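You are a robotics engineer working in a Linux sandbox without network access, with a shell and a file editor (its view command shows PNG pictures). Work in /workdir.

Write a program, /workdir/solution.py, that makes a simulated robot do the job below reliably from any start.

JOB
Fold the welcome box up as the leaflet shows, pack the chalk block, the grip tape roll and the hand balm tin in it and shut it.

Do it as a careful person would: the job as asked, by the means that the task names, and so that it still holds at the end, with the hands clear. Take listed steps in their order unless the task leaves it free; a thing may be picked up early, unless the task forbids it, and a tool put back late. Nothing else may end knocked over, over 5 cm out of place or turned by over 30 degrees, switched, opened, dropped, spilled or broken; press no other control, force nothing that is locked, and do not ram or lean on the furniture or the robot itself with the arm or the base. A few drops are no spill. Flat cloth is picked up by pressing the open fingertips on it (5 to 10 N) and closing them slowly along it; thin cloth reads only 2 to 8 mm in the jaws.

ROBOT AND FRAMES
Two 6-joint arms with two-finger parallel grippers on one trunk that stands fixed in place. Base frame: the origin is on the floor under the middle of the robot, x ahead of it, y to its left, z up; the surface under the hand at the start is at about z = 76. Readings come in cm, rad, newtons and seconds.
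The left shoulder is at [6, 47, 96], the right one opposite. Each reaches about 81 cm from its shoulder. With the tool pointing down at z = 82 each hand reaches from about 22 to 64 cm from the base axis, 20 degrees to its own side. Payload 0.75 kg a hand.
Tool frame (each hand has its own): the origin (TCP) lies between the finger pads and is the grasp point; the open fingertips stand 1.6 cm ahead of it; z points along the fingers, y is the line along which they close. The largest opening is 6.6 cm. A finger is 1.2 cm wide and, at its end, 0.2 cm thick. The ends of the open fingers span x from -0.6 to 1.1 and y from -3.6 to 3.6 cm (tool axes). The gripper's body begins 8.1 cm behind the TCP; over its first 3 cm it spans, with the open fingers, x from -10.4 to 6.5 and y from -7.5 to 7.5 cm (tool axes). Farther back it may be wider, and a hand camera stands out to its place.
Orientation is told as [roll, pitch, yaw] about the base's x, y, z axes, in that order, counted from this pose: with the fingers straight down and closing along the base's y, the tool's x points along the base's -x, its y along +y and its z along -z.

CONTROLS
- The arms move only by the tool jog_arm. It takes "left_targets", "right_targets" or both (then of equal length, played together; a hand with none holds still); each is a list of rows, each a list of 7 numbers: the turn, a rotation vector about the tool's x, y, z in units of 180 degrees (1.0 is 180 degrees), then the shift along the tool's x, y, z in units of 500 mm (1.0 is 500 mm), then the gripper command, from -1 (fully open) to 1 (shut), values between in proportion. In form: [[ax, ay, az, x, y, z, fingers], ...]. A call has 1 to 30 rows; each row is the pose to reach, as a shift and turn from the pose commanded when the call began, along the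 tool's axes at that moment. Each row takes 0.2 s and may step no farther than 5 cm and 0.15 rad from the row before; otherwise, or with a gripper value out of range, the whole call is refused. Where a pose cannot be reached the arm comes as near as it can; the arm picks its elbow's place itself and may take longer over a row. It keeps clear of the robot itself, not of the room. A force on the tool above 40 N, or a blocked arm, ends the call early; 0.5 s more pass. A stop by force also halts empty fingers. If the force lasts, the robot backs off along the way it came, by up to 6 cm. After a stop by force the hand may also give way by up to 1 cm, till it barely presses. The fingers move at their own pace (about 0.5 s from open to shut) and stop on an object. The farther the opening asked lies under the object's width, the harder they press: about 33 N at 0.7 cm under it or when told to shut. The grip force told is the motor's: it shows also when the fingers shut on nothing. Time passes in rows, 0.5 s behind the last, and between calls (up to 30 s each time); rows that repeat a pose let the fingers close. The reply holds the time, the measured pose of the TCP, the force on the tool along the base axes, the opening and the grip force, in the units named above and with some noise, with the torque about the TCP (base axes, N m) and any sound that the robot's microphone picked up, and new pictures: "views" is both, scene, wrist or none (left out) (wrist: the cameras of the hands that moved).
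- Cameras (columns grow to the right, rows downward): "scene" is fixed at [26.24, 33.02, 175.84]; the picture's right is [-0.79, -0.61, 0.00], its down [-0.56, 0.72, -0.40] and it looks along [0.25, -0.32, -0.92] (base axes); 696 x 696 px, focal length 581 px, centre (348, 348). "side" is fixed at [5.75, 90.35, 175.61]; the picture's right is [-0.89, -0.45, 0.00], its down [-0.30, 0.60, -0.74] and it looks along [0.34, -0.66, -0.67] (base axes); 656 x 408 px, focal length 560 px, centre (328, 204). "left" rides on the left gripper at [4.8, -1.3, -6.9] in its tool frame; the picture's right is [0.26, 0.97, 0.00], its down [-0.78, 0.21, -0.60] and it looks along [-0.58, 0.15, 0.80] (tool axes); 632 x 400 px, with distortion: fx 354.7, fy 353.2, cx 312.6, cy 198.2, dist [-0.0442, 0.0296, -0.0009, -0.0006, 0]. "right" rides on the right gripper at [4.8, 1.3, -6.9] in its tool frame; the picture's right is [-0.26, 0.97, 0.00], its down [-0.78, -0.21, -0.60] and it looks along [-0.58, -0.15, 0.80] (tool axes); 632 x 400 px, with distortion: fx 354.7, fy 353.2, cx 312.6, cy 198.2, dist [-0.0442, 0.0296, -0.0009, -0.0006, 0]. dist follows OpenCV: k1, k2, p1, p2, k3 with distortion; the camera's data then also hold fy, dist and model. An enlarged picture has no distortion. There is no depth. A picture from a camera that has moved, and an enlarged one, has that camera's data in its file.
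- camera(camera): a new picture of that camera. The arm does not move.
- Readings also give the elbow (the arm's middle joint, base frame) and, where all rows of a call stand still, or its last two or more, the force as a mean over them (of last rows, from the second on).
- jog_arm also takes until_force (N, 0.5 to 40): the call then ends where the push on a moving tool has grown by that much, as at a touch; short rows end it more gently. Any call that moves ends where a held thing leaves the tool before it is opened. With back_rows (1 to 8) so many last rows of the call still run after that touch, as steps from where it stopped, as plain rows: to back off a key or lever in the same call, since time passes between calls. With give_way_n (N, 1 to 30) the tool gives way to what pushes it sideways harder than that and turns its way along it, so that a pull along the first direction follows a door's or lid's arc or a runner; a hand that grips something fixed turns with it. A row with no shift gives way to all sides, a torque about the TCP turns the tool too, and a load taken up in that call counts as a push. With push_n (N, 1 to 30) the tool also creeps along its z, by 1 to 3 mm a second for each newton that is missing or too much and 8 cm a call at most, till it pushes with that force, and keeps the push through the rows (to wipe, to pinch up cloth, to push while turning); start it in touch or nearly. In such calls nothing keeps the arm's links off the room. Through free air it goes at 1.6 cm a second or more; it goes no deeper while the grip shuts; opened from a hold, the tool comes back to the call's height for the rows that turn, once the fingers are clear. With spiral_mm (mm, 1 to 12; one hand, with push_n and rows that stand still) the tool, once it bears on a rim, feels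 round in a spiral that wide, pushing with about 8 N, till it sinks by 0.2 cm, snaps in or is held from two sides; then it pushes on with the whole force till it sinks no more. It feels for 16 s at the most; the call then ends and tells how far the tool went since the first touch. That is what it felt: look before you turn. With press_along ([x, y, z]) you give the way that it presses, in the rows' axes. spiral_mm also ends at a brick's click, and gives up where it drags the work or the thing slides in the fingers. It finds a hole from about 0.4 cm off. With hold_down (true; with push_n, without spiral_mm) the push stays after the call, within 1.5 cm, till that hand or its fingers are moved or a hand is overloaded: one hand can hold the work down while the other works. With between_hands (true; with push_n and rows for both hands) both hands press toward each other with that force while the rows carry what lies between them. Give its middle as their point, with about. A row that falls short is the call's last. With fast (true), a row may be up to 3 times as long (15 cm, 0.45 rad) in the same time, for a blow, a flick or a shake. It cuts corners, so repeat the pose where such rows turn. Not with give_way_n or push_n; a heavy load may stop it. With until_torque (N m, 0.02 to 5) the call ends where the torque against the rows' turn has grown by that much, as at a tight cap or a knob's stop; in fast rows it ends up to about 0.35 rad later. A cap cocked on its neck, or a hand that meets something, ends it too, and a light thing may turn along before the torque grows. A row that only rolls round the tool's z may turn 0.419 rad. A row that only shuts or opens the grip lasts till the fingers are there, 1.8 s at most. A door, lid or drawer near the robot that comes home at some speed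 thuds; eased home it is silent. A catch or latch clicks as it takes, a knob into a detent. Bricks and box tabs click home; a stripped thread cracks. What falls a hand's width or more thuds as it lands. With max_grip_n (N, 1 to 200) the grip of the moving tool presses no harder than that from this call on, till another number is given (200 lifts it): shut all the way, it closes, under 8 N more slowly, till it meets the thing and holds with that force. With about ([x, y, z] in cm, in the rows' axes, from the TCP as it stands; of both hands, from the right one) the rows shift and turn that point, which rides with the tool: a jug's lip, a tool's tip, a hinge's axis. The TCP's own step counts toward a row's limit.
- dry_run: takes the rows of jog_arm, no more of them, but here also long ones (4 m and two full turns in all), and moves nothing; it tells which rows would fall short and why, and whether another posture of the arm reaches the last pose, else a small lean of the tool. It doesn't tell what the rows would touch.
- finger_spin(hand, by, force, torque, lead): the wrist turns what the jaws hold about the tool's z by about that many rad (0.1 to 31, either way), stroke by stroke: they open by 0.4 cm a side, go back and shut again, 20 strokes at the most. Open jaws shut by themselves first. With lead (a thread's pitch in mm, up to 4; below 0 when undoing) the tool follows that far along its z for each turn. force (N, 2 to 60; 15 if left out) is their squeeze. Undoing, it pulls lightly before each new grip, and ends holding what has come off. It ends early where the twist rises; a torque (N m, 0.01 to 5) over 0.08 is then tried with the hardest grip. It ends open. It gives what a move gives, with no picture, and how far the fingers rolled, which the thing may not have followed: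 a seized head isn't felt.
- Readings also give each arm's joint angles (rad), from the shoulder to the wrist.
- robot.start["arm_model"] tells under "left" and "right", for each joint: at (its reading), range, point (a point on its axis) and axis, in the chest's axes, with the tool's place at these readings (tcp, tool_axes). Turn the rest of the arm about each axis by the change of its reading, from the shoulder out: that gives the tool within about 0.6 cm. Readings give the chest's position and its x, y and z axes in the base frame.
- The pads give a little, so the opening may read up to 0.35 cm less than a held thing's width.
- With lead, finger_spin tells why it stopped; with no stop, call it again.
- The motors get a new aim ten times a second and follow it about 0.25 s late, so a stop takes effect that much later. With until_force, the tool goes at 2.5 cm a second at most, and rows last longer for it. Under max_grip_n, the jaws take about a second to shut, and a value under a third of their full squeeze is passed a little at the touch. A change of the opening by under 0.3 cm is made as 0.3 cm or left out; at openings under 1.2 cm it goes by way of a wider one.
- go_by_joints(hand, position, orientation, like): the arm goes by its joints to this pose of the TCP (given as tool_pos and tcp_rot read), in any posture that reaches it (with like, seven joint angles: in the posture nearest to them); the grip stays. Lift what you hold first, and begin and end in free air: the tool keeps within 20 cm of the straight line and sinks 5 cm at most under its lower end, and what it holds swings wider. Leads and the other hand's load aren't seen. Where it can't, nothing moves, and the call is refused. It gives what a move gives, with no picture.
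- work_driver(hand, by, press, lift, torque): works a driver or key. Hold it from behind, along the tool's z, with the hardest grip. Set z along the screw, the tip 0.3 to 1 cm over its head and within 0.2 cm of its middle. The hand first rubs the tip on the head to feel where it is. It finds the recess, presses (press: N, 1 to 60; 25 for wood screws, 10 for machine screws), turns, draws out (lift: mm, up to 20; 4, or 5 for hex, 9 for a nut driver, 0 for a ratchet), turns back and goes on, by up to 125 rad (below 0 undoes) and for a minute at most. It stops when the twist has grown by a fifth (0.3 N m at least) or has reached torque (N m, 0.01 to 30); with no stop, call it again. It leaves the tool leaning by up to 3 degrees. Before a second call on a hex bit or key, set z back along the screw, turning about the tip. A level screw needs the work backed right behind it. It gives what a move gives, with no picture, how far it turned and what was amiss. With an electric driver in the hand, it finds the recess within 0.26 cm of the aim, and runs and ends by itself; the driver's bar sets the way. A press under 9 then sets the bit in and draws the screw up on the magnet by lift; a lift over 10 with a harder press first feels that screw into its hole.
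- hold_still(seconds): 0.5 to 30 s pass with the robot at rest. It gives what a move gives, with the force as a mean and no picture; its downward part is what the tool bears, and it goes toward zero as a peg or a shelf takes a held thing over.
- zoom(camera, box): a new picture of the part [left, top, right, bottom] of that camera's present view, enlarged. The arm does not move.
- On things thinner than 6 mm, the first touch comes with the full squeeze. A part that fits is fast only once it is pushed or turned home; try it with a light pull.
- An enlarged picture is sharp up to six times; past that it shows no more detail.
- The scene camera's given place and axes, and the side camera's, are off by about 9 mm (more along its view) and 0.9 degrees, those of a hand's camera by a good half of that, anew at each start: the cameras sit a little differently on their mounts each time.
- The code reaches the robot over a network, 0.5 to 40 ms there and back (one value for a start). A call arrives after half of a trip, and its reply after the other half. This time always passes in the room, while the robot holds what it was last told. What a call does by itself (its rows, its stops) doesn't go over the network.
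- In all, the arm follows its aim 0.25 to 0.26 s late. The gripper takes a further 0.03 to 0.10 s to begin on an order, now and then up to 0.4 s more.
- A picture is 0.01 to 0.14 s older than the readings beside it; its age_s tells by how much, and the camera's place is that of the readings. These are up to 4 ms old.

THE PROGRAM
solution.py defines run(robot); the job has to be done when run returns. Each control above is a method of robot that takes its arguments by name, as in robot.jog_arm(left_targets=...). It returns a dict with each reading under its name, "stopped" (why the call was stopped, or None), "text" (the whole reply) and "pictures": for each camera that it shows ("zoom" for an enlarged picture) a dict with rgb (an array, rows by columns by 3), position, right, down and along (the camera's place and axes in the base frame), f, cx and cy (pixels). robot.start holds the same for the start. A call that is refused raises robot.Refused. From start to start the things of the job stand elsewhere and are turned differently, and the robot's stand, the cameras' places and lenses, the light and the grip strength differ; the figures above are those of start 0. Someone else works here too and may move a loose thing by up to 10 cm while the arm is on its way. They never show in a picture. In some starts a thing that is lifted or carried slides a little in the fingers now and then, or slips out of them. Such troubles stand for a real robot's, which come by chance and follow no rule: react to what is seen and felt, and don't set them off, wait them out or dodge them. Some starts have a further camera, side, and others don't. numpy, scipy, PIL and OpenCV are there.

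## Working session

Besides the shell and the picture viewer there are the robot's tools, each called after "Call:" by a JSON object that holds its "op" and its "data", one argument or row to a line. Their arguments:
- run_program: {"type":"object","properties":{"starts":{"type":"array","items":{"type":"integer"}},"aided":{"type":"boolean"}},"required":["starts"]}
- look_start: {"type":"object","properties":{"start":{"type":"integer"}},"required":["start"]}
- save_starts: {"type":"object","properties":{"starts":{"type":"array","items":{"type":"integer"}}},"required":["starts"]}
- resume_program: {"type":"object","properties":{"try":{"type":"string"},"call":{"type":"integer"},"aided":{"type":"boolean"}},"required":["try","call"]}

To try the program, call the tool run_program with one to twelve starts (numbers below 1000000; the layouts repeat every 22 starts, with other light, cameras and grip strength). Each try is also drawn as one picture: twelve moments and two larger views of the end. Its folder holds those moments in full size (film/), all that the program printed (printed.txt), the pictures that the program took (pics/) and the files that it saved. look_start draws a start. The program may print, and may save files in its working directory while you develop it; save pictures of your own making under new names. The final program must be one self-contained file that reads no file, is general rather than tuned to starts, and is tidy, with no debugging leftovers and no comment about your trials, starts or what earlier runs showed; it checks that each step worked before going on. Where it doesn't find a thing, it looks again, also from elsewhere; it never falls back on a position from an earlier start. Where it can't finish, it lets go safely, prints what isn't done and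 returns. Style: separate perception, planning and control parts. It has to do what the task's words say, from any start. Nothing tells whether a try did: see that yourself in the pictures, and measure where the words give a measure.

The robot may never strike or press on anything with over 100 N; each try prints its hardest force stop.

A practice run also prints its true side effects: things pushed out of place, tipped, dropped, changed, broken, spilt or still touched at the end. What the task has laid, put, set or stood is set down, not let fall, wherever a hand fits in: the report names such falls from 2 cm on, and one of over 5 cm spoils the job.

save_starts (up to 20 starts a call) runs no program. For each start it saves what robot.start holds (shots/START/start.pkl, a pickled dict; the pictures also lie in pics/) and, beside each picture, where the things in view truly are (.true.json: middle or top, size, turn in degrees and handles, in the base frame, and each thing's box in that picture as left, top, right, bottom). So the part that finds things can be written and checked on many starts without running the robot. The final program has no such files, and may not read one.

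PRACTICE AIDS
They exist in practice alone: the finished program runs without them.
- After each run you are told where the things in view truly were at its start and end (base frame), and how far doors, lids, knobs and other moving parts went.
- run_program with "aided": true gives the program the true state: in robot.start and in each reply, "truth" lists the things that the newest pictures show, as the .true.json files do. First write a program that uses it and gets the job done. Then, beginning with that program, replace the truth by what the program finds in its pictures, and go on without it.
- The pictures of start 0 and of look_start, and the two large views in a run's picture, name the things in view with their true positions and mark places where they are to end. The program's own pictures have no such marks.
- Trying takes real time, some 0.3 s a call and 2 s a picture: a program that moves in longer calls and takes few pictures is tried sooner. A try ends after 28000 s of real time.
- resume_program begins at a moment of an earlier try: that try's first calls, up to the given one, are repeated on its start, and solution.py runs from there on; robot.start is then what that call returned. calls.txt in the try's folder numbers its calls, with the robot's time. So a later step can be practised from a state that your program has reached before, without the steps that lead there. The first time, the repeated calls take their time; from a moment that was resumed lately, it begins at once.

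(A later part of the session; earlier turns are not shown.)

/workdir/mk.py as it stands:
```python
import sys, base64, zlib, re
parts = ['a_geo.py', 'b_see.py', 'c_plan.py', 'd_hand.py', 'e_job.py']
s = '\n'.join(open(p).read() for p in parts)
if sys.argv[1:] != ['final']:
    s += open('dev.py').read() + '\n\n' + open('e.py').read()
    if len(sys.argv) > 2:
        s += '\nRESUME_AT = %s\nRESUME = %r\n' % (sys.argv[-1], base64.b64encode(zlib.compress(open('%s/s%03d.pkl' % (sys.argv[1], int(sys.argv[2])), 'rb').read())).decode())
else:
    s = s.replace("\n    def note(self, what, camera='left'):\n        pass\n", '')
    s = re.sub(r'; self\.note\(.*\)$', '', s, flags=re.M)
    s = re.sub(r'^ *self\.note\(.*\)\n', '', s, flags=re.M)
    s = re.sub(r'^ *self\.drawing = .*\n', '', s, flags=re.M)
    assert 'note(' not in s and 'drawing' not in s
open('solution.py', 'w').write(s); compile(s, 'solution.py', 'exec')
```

```bash
cd /workdir && sed -i "s/and 'drawing' not in s/and 'self.drawing' not in s/" mk.py && python3 mk.py final; wc solution.py; grep -n "print\|open(\|#" solution.py | grep -v "# ----" | head -40; cat c_plan.py
```

```text
  1951  12458 101001 solution.py
11:# Geometry (cm, degrees unless a name says otherwise)
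80:# Model of the box: x to its right, y towards the lid, the origin under the middle of the base
177:# Model of the goods
216:# Model of an arm. A pose is that of the point between the fingertips, where they truly are.
243:    STIFFNESS = np.array([77.0, 130.0, 300.0, 50.0, 60.0, 40.0])  # N m / rad
341:# Perception
398:    """A panel's surfaces: corners, normal, and whether it is printed blue."""
402:    return [(np.array(corners, float), np.array(normal, float), printed) for corners, normal, printed in faces]
436:        for corners, normal, printed in FACETS[name]:
448:                nearness[part][drawn], blue[part][drawn] = near[drawn], printed
832:# Planning
1291:# Control: moving one arm
1447:# Control: looking
1558:# Control: the job
1947:            print('Stopped, as %s. Not done: %s.' % (trouble, '; '.join(what for what, _ in stages)))

# ----------------------------------------------------------------------------------------------
# Planning
# ----------------------------------------------------------------------------------------------

class Step:
    """A pose of the fingertips, with the opening asked for and the force that they are to push with."""

    def __init__(self, tip, axes, opening=None, force=(0.0, 0.0, 0.0)):
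        self.tip, self.axes, self.opening, self.force = np.array(tip, float), axes, opening, np.array(force, float)

    def shifted(self, shift, opening=None):
        return Step(self.tip + shift, self.axes, self.opening if opening is None else opening)

    def withdrawn(self, distance, opening=None):
        return self.shifted(-distance * self.axes[:, 2], opening)

    def using(self, opening=None, force=None):
        return Step(self.tip, self.axes, self.opening if opening is None else opening,
                    self.force if force is None else force)


def ease(model, steps):
    """How far the arm stays from its limits (rad) along the steps; below 0 where it can't follow them."""
    least, q = np.inf, None
    for step in steps:
        q = model.joints(step.tip, step.axes, q)
        least = min(least, model.margin(q))
        if least < 0:
            break
    return least


def steps_in(plan):
    if isinstance(plan, Step):
        return [plan]
    return [step for part in (plan.values() if isinstance(plan, dict) else plan) for step in steps_in(part)]


def easiest(model, choices, steps_of=steps_in, enough=0.3):
    """The first of the choices whose steps leave the arm enough room, or else the one that leaves the most."""
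    merits = [min(ease(model, steps_of(choice)), enough) for choice in choices]
    if max(merits, default=-1) < 0:
        raise Trouble('the %s arm cannot reach' % model.hand)
    return choices[int(np.argmax(merits))]


def view_from(model, target, twist, distance, lean=0.0, roll=0.0, lowest=TABLE + 9):
    """A pose from which the hand's camera sees the target past its fingers; twist 0 looks away from the shoulder."""
    outward = unit((target - model.shoulder) * [1, 1, 0])
    axes = about(UP, atan2d(outward[1], outward[0]) + twist) @ about([1, 0, 0], roll) @ about([0, 1, 0], lean) @ DOWN
    sight = axes @ model.mount[1] @ unit([0.0, -0.15, 1.0])
    tip = target - distance * sight + axes @ (TIP - model.mount[0])
    if tip[0] < 26:
        return None
    tip = np.maximum(tip, [30, -np.inf, max(lowest, TABLE + 9)])
    for _ in range(40):
        if ease(model, [Step(tip, axes)]) > 0.1:
            return Step(tip, axes, OPEN)
        tip = tip - unit((tip - model.shoulder) * [1, 1, 0])
    return None


def slide_route(clutter, box, goal, shoulder):
    """Places of the box on a way to about the goal, on which it keeps off the clutter as well as it can."""
    def apart(point):
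        return np.square(TableMap.PLACES - point[:2]).sum(2)

    yaws = box.yaw + wrap(goal.yaw - box.yaw) * np.clip(np.linspace(-0.2, 1.1, 16), 0, 1)
    costs, too_far = [1e4 * apart(box.origin)], 20 * np.maximum(np.sqrt(apart(shoulder)) - 53, 0) ** 2
    for yaw in yaws:
        shape = cv2.blur(TableMap.stamp(box.moved(0, 0, yaw)).astype('f4'), (7, 7))
        reached = costs[-1]
        for axis in (0, 1):
            reached = np.min([np.roll(reached, step, axis) + 0.5 * step ** 2 for step in range(-8, 9)], 0)
        costs.append(reached + too_far + 0.5 * cv2.filter2D(clutter, -1, shape, borderType=cv2.BORDER_REPLICATE))
    route, pull = [goal], 40.0
    for cost, yaw in zip(costs[::-1], yaws[::-1]):
        cell = np.unravel_index((cost + pull * apart(route[-1].origin)).argmin(), cost.shape)
        route.append(box.moved(*TableMap.PLACES[cell], yaw))
        pull = 0.5 / TableMap.CELL ** 2
    return route[:0:-1]


class Jaws:
    """Poses of jaws that close across a crease; the hand faces either way along it and may lean that way."""

    def __init__(self, box, name, facing, lean=0.0, along=0.0):
        pivot, self.axis, self.out = box.crease(name)
        self.pivot, self.rise = pivot + along * self.axis, np.cross(self.axis, self.out)
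        self.name, self.facing, self.lean = name, facing, lean

    def towards(self, angle):
        """The way that the flap points when it is bent by this angle."""
        return self.out * cosd(angle) + self.rise * sind(angle)

    def middle(self, out, up, angle, opening, force=(0, 0, 0)):
        """The jaws, parallel to a flap at this angle, with the middle between the tips here."""
        tip = self.pivot + out * self.out + up * self.rise + 0.57 * abs(sind(self.lean)) * self.towards(angle)
        axes = axes_from(-self.towards(angle), self.facing * self.axis) @ about([0, 1, 0], self.lean)
        return Step(tip, axes, opening, force)

    def inner(self, out, up, angle, gap, opening=None, force=(0, 0, 0)):
        """The same with the inner fingertip here and the outer one a gap away."""
        step = self.middle(out, up, angle, gap if opening is None else opening, force)
        step.tip += gap / 2 * self.towards(angle - 90)
        return step


LEVEL = 90 - atan2d(CARD, OPEN)
STEEPEST = 43.0
LIGHT, FIRM, HARD = 11.0, 15.0, 22.0


class Flap:
    """A flap seen along its crease."""

    def __init__(self, name, width):
        self.name, self.width = name, width

    def point(self, angle, radius=None, outside=0.0):
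        """How far out from the crease and up a point of the flap is: its edge, unless a radius is given."""
        along = heading(angle)[:2]
        return (self.width if radius is None else radius) * along + outside * np.array([along[1], -along[0]])


SHAPES = {name: Flap(name, width) for name, width in (
    ('left side', 4.31), ('right side', 4.31), ('left wing', 3.51), ('right wing', 3.51), ('flap', 3.46), ('top', 4.75),
    ('front', 4.46), ('lid', 13.33))}


def firmness(jaws, shoulder, pinching):
    """How hard the inner tip presses (N): less where the arm stretches out in the stroke, since its friction then
    adds to the force at which the robot stops, and more for a pinch in which the arm draws in."""
    drawing_in = jaws.out @ unit((jaws.pivot - shoulder) * [1, 1, 0])
    return float(np.interp(drawing_in, (-0.5, 0.5, 0.9), (LIGHT, FIRM, HARD if pinching else FIRM)))


def pinch(jaws, flap, start, overhang=0.0, firm=FIRM, dip=0.0):
    """The jaws squeeze a flat flap between its edge and the card behind the crease, and roll over the inner tip;
    the outer tip may dip by some degrees. Returns the steps down to the card, and those of the stroke by the flap's angle."""
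    out, deep = flap.point(start)
    behind, low, level = OPEN - 0.15 - out - overhang, CARD / 2, LEVEL - dip
    push, inner, stroke = -firm * (UP + 0.25 * jaws.out), -behind - 0.45, {}
    for angle in np.arange(start, 58, 3.0):
        out, up = flap.point(angle) + (behind, 0)
        gap = math.sqrt(out ** 2 + up ** 2 - deep ** 2)
        roll = atan2d(up, out) - atan2d(deep, gap)
        stroke[angle] = jaws.inner(inner - 0.01 * (angle - start), low + 0.2 * sind(roll), level + 0.3 + roll, gap, force=push)
    return [jaws.inner(inner + 0.8, low + 1.5, level - 1.5, OPEN), jaws.inner(inner + 0.7, low + 0.2, level - 1.5, OPEN),
            jaws.inner(inner, low + 0.17, level - 1.5, OPEN), jaws.inner(inner, low, level - 0.5, OPEN, force=push / 2),
            jaws.inner(inner, low, level, OPEN, force=push)], stroke


def sweep(jaws, flap, start, top, firm=FIRM):
    """The inner tip stays on the card behind the crease while the outer finger bends a raised flap on.
    Returns the steps down to the card, and the steps of the stroke by the flap's angle."""
    def face(angle, radius=None):
        return flap.point(angle, radius, CARD / 2) - (0, CARD / 2)

    def rolled(angle, deep):
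        """The roll at which the outer tip reaches so far past the flap's edge."""
        out, up = face(angle) + (anchor, 0)
        on_edge = atan2d(up, out) - math.degrees(math.asin(min(deep / math.hypot(out, up), 1)))
        if on_edge + 90 < angle or math.hypot(out, up) < deep:
            return atan2d(up - deep * sind(angle), out - deep * cosd(angle))
        return on_edge

    out, up = face(start)
    deep, stroke = min(0.62 * flap.width, up), {}
    anchor = min(math.sqrt((OPEN - 0.45) ** 2 + deep ** 2 - up ** 2) - out, flap.width + 0.3)
    for angle in np.linspace(start, min(top, 146), math.ceil((min(top, 146) - start) / 4) + 1):
        out, up = face(angle) + (anchor, 0)
        rolling = rolled(angle, deep)
        roll = min(max(rolling, min(angle - 68, rolled(angle, 0.42 * flap.width))), STEEPEST)
        gap = room = out * cosd(roll) + up * sind(roll)
        if roll + 90 < angle:
            gap = (out * sind(angle) - up * cosd(angle)) / sind(angle - roll)
        if gap < 1.3 or room < 0.25 or (rolling > STEEPEST and angle - roll < 62):
            break
        wedged = np.clip((70 - angle + roll) / 30, 0, 1)
        press = firm * (0.8 + 0.2 * wedged)
        stroke[angle] = jaws.inner(-anchor, CARD / 2 + 0.2 * sind(roll), 90 + roll, gap, gap - 0.5 * wedged, -press * UP)
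        if len(stroke) == 1:
            down = jaws.inner(-anchor, CARD / 2, 90 + roll, OPEN, force=-press * UP)
        reached, outer = angle, gap * heading(roll)[:2] - (anchor, 0)
    if 137 < reached < top - 2:
        radius = min((outer - face(reached, 0)) @ heading(reached)[:2], flap.width - 0.8)
        for angle in np.linspace(reached, top, math.ceil((top - reached) / 3) + 1)[1:]:
            share = min((angle - reached) / 15, 1)
            inner = np.array([-anchor - share * (flap.width + 1.2 - anchor), 0.1 + 0.6 * share])
            across = face(angle, radius) - inner
            stroke[angle] = jaws.inner(inner[0], inner[1] + CARD / 2, 90 + atan2d(across[1], across[0]), norm(across),
                                       force=-min(20 / radius, firm) * UP)
    return [down.withdrawn(5.5), down.shifted(0.3 * UP), down], stroke


def stances(box, names, leans=(0, -12, 12, -24, 24)):
    return [Jaws(box, name, facing, lean) for lean in leans for name in names for facing in (1, -1)]


def sweeping(jaws):
    return sweep(jaws, SHAPES[jaws.name], 26, 138)[1].values()


def easiest_stance(model, box, names, pinching=False):
    """The jaws for one of these flaps. For a pinch they lean little, or the outer tip would meet the edge with a corner only."""
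    if pinching:
        return easiest(model, stances(box, names, (0, 8, -8, 12, -12)),
                       lambda jaws: pinch(jaws, SHAPES[jaws.name], 0)[1].values(), 0.12)
    return easiest(model, stances(box, names), sweeping)


def holding_up(jaws, start):
    """The inner tip stays on the base, leaning back out of the inner wall's way, while the outer finger stands the
    front wall up. Returns the steps down to the card, and those of the stroke."""
    def corner(angle):
        return SHAPES['front'].point(angle, None, CARD / 2) - (0, CARD / 2)

    anchor, steps = OPEN - 0.3 - corner(start)[0], []
    for angle, roll in np.linspace((start, 0), (86, 40), 12):
        gap = (corner(angle) + (anchor, 0)) @ heading(roll)[:2]
        steps.append(jaws.inner(-anchor, CARD / 2 + 0.2 * sind(roll), 90 + roll, gap, gap - 0.3 * (roll < 20), -LIGHT * UP))
    down = jaws.inner(-anchor, CARD / 2 + 0.1, 92, OPEN)
    return [down.shifted(5.5 * UP), down.shifted(0.3 * UP), down.using(force=-LIGHT * UP)], steps


def from_the_front(box, tilt, lean):
    """The right hand's axes when it points into the box over the front wall, closing along that wall."""
    return box.axes @ about([1, 0, 0], tilt) @ about([0, 1, 0], -lean) @ about(UP, 90) @ DOWN


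def prodding(point, push, axes, force=0.0):
    """The shut fingertips touch a point of a surface, with whichever corner leads in the way of the push."""
    return Step(point - push * (np.abs(push @ axes)[:2] @ (0.58, 0.2)), axes, 0, force * push)


def rolled_wall(box, angle, front=90):
    """The box with its front wall upright and the inner wall turned so far over."""
    return box.bent({'front': front, 'top': min(angle, 90), 'inner': max(angle - 90, 0)})


def pressing_over(box, tilt, lean):
    """Shut fingertips press the inner wall down near its edge: level, which lets the ears slip back under it, and
    on over them."""
    axes, steps = from_the_front(box, tilt, lean), []
    for angle, force in ((62, 0), (80, 1), (94, 1.5), (84, 0), (94, 1.5), (84, 0), (94, 1.5), (107, 4)):
        wall = rolled_wall(box, angle, 85)
        steps.append(prodding(wall.on('inner', -5.0, -15.75, 0), wall.placing('inner')[0][:, 2], axes, force))
    return steps


def squeezing(box, jaws):
    """The inner fingertip takes the inner wall on down while the outer finger closes in on the front wall.
    Returns the steps down to the wall, and those of the stroke."""
    steps = []
    for angle, place, clear, force in ((110, 15.35, 0.5, 0), (118, 15.35, 0.3, 2), (127, 15.35, 0.2, 3), (136, 15.35, 0.15, 3),
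                                       (145, 15.5, 0.1, 3), (147, 16.2, 0.1, 3)):
        tip = rolled_wall(box, angle, 88).on('inner', 0, -place, 0) - jaws.pivot
        steps.append(jaws.inner(tip @ jaws.out, tip[2], 90, 0.25 + clear - tip @ jaws.out, force=-force * UP))
    steps.append(jaws.inner(tip @ jaws.out, 0.25, 90, steps[-1].opening))
    wide = steps[0].shifted(0.65 * jaws.out, steps[0].opening + 1.3)
    return [wide.shifted(4 * UP), wide.shifted(0.2 * UP), steps[0].shifted(0.2 * UP)], steps


def dragging(route, shoulder):
    """Shut fingertips press on the base and draw the blank along the route. Returns the steps down, and those along."""
    axes = about(UP, atan2d(*(route[0].origin - shoulder)[1::-1])) @ about([0, 1, 0], -20) @ DOWN
    along = [prodding(box.at(0, 0, CARD), -UP, axes, LIGHT) for box in route]
    return [along[0].shifted(3 * UP), along[0].shifted(0.3 * UP)], along


def towing(route, name, facing):
    """The jaws shut on an upright wall and take the box along the route."""
    held = [Jaws(box, name, facing).middle(0, 1.2, 90, 0) for box in route]
    out = SHAPES[name].point(route[0].angles[name])[0]
    around = Jaws(route[0], name, facing).middle(out / 2, 1.4, 90, min(out + 2.4, 5.4))
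    return [around.shifted(5 * UP), around], held


def ear_sweep(box, name, facing, start, top):
    """One tip stays on the base beside the side wall while the other finger carries an ear round towards it.
    Returns the steps down to the card, and the steps of the stroke by the ear's angle."""
    pivot, axis, out = box.crease(name)
    hinge = pivot + 1.9 * axis * np.sign(axis[2])
    inward = unit(np.cross(axis, out) * [1, 1, 0])
    anchor, lean, half_width = np.array([-4.2, 2.1]), 6.0, 1.2

    def pose(finger, force):
        way = unit(finger - anchor)
        across, gap = way[0] * out + way[1] * inward, norm(finger - anchor) + 4.1 * sind(lean)
        closing = across * cosd(lean) + UP * sind(lean)
        tip = (hinge + anchor[0] * out + anchor[1] * inward) * [1, 1, 0] + (TABLE + CARD) * UP + gap / 2 * closing
        return Step(tip, axes_from(across * sind(lean) - UP * cosd(lean), facing * np.cross(UP, across)), gap, force)

    def finger_at(angle, clear):
        along, normal = np.array([cosd(angle), sind(angle)]), np.array([sind(angle), -cosd(angle)])
        for radius in np.arange(3.4, 0.5, -0.05):
            finger = radius * along
            for _ in range(3):
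                finger = radius * along + (CARD / 2 + clear + half_width * abs(unit(finger - anchor) @ along)) * normal
            if norm(finger - anchor) < OPEN - 0.45:
                break
        return finger

    down = pose(finger_at(start, 0.6), (0, 0, 0))
    stroke = {angle: pose(finger_at(angle, 0), -LIGHT * UP) for angle in np.linspace(start, top, math.ceil((top - start) / 5) + 1)}
    stroke = {angle: step for angle, step in stroke.items() if step.opening > 1.3}
    return [down.withdrawn(5.5), down.shifted(0.3 * UP), down.using(force=-LIGHT * UP)], stroke


def pinning(box, tilt, inward=0.0):
    """Both fingertips press on the top of the front wall, one further in than the other, so that one at least is on it.
    Returns the steps above the wall, on it, and pressing."""
    axes = about(UP, -20) @ from_the_front(box, tilt, 0)
    on = Step(box.at(4.5, -6.85 + inward, 4.4) - 0.58 * axes[:, 0], axes, 1.7)
    return [on.shifted(0.7 * UP), on, on.using(force=-12 * UP)]


def lifting(box, facing, lean):
    """The jaws shut on the tuck flap and carry it up and forward: the back wall stands up, then the lid's crease is
    bent. Returns the steps to the flap, those up to the upright wall, and those on to where it is let go."""
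    def holding(back, lid, opening=0):
        angle = box.angles['flap'] - 0.14 * max(back + lid - box.closure, 0)
        jaws = Jaws(box.bent({'back': back, 'lid': lid}), 'flap', facing, facing * lean, -4.0)
        return jaws.middle(*SHAPES['flap'].point(angle, 1.0), angle, opening)

    def path(*corners):
        return [holding(*angles) for a, b in zip(corners, corners[1:]) for angles in np.linspace(a, b, 9)]

    start = box.angles['back'], box.angles['lid']
    around, upright = holding(*start, 2.2), (108 - max(start[1], 18), max(start[1], 18))
    return [around.withdrawn(5), around], path(start, upright), path(upright, (42, 65), (48, 32))


def cupping(box, facing, lean):
    """One tip wipes the lid over and down while the other comes to stand behind the back wall.
    Returns the steps to the lid, and those of the stroke."""
    jaws, gap, behind = Jaws(box, 'back', facing, facing * lean), 6.2, np.array([0.25, 2.95])

    def face(back, lid, radius):
        return 4.31 * heading(back)[:2] + SHAPES['lid'].point(back + lid, radius, CARD / 2)

    back, lid = box.angles['back'], box.angles['lid']
    near = jaws.inner(*face(back, lid, 4.3) + 0.8 * heading(back + lid - 90)[:2], min(back + lid - 30, 48), gap)
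    stroke = [jaws.inner(*face(90, 30, 3.9), 50, gap), jaws.inner(*face(90, 46, 4.4), 52, gap, force=-1.5 * UP)]
    for lid, force in ((62, 2.5), (70, 3.2), (75, 3.5), (79, 3.5), (82, 4.5), (85, 3.5)):
        tip = min((face(90, lid, radius) for radius in np.arange(4, 7, 0.05)), key=lambda at: abs(norm(at - behind) - gap))
        stroke.append(jaws.inner(*tip, atan2d(*((behind - tip) * (1, -1))), gap, force=-force * UP))
    return [near.withdrawn(5), near], stroke


def lowered(box, lag):
    """The box with its lid as far down as the third step of the cupping holds it, if the fingertips lag by so much,
    unless it stands lower by itself."""
    outer = -box.bent({'back': 90, 'lid': 62}).placing('lid')[0][:, 2]
    return box.bent({'back': 90, 'lid': max(62 - math.degrees(lag @ outer / 5.5), box.closure - 90)})


def touching(box, tilt, y, z, force=0.0, downward=False):
    """Both fingertips, side by side and pointing in over the front wall, push inwards or downwards at this place."""
    axes = from_the_front(box, tilt, 0)
    corner, way = (-0.58, -UP) if downward else (0.58, box.axes[:, 1])
    return Step(box.at(0, y, z) + corner * axes[:, 0], axes, 4.0, force * way)


def tucking(box, tilt, lever):
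    """The fingertips push the tuck flap in, about a lever's length from its crease; go down with it behind the front
    wall; and press the lid home. Returns the steps of these three."""
    _, y, z = (box.crease('flap')[0] - box.origin) @ box.axes
    out = y - lever - 0.15
    tuck = [(out, 14, 0), (out, max(z - 1.0, 5.5), 0), (out + 0.5, np.clip(z - 1.7, 5.5, 8.5), 1.5)]
    guide = [(min(deep, y + 0.55), max(min(crease, z) - lever, 5.2), force)
             for deep, crease, force in ((-4.9, 9.25, 4), (-5.0, 8.4, 3), (-5.15, 7.6, 3), (-5.2, 0, 3))]
    tuck.append(guide.pop(0))
    press = (-4.6, 8.5, 0, True), (-4.6, 6.2, 0, True), (-4.6, 4.6, 1.5, True)
    return [[touching(box, tilt, *point) for point in part] for part in (tuck, guide, press)]


def gripping(place, facing, tilt):
    """The jaws, closing level and tilted to point that way, round a good whose underside is at this place."""
    axes = about(UP, facing) @ about([0, 1, 0], -tilt) @ DOWN
    return Step(place + 0.75 * UP + 0.6 * sind(tilt) * heading(facing), axes, 0)


def carrying(start, place, facing, height, grip_facing, tilt, opening):
    """The steps from which a good is looked at, at which it is taken, to which it is carried, and at which it is laid."""
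    held, laid = gripping(start, grip_facing, tilt), gripping(place, facing, tilt)
    return (held.withdrawn(8, opening).shifted(3 * held.axes[:, 0]), held, laid.shifted((TABLE + height - place[2]) * UP),
            laid.using(force=-2 * UP))


def toppling(good, facing, start, end):
    """The jaws take a good that stands on its rim and turn it from one tilt to another, so that it comes to lie flat.
    Returns the steps to the good, and those of the turn."""
    def holding(tilt, lift):
        axes = gripping(good.place, facing, tilt).axes
        return Step(good.corners.mean(0) + lift * UP + 0.7 * axes[:, 2], axes, 0)

    around = holding(start, 0).using(OPEN)
    return [around.withdrawn(7), around], [holding(start, 0.7), holding(end, 0.7), holding(end, 0)]


def room_at(points, goods, box):
    """How far each point on the table is from the nearest of the goods and from the box's walls."""
    local = np.abs((points - box.origin[:2]) @ box.axes[:2, :2]) - (8.65, 6.9)
    room = np.where(local.max(-1) < 0, -local.max(-1), np.linalg.norm(np.maximum(local, 0), axis=-1)) - 0.4
    for good in goods:
        room = np.minimum(room, np.linalg.norm(points - good.place[:2], axis=-1) - (2.9 if good.name == CHALK else 2.35))
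    return room


def grasps(model, good, others, box, tilts):
    """The ways to take a good, each a facing, a tilt and an opening; those that leave the fingers room come first."""
    boxed = over_box(box, good)
    outward, most = (box.yaw, 45) if boxed else (atan2d(*(good.place - model.shoulder)[1::-1]), 135)
    if good.name == CHALK:
        sides = sorted(((wrap(good.yaw + 90 * k - outward), 4.0 + k % 2) for k in range(4)),
                       key=lambda side: abs(side[0]) + 30 * side[1])
    else:
        sides = [(twist, 4.7) for twist in (0, 30, -30, 60, -60, 90, -90)]
    ways = []
    for facing, width in [(outward + twist, width) for twist, width in sides if abs(twist) <= most]:
        opening = min(width + (1.4 if boxed else 2.5), OPEN)
        fingers = good.place[:2] + np.outer((-1, 1), heading(facing + 90)[:2]) * (opening / 2 + 0.5)
        ways += [(min(room_at(fingers, others, box).min(), 1.0), (facing, tilt, opening)) for tilt in tilts]
    return [way for room, way in ways if room > max(ways)[0] - 0.3]


def over_box(box, good):
    return bool((np.abs((good.place - box.origin) @ box.axes)[:2] < (8.65, 7.16)).all())


def packed(box, good):
    """Whether a good lies flat, and so far inside the box that the lid's wings and flap pass it."""
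    return not good.on_rim and bool((np.abs((good.corners - box.at(0, 0.7)) @ box.axes)[:, :2].max(0) < (7.6, 5.6)).all())


def slot_for(box, name, others):
    """The place on the box's floor nearest to the good's own at which it keeps clear of the others."""
    own = {CHALK: (0.0, 2.9), ROLL: (4.6, -1.3), TIN: (-4.6, -1.3)}[name]
    spots = np.array([(x, y) for x in np.linspace(-4.6, 4.6, 47) for y in np.arange(-1.3, 3.2, 0.2) if y < 1.2 or abs(x) < 1.3])
    places = np.array([box.at(x, y, CARD) for x, y in spots])
    cost = np.linalg.norm(spots - own, axis=1)
    for good in others:
        outline = cv2.convexHull(good.corners[:, :2].astype('f4'))
        cost += [20 * max(3.15 + cv2.pointPolygonTest(outline, place[:2].tolist(), True), 0) ** 2 for place in places]
    return places[cost.argmin()]


def handover_place(clutter, box, taken, shoulders):
    """A bare spot of the table, away from the box and from these goods, that both arms reach."""
    places = TableMap.PLACES
    far = np.max([np.linalg.norm(places - shoulder[:2], axis=2) for shoulder in shoulders], 0)
    behind = (places - box.origin[:2]) @ box.axes[:2, 1] > -7
    cost = (far + 40 * cv2.filter2D(clutter, -1, ring(0, 5)) + 5 * np.maximum(6.5 - room_at(places, taken, box), 0)
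            + 5 * np.maximum(33 - places[..., 0], 0) + 50 * behind)
    return np.append(places[np.unravel_index(cost.argmin(), cost.shape)], TABLE)
```

```bash
cd /workdir && mkdir -p old/v088 && cp a_geo.py b_see.py c_plan.py d_hand.py e_job.py solution.py old/v088/
```

```text
(no output)
```

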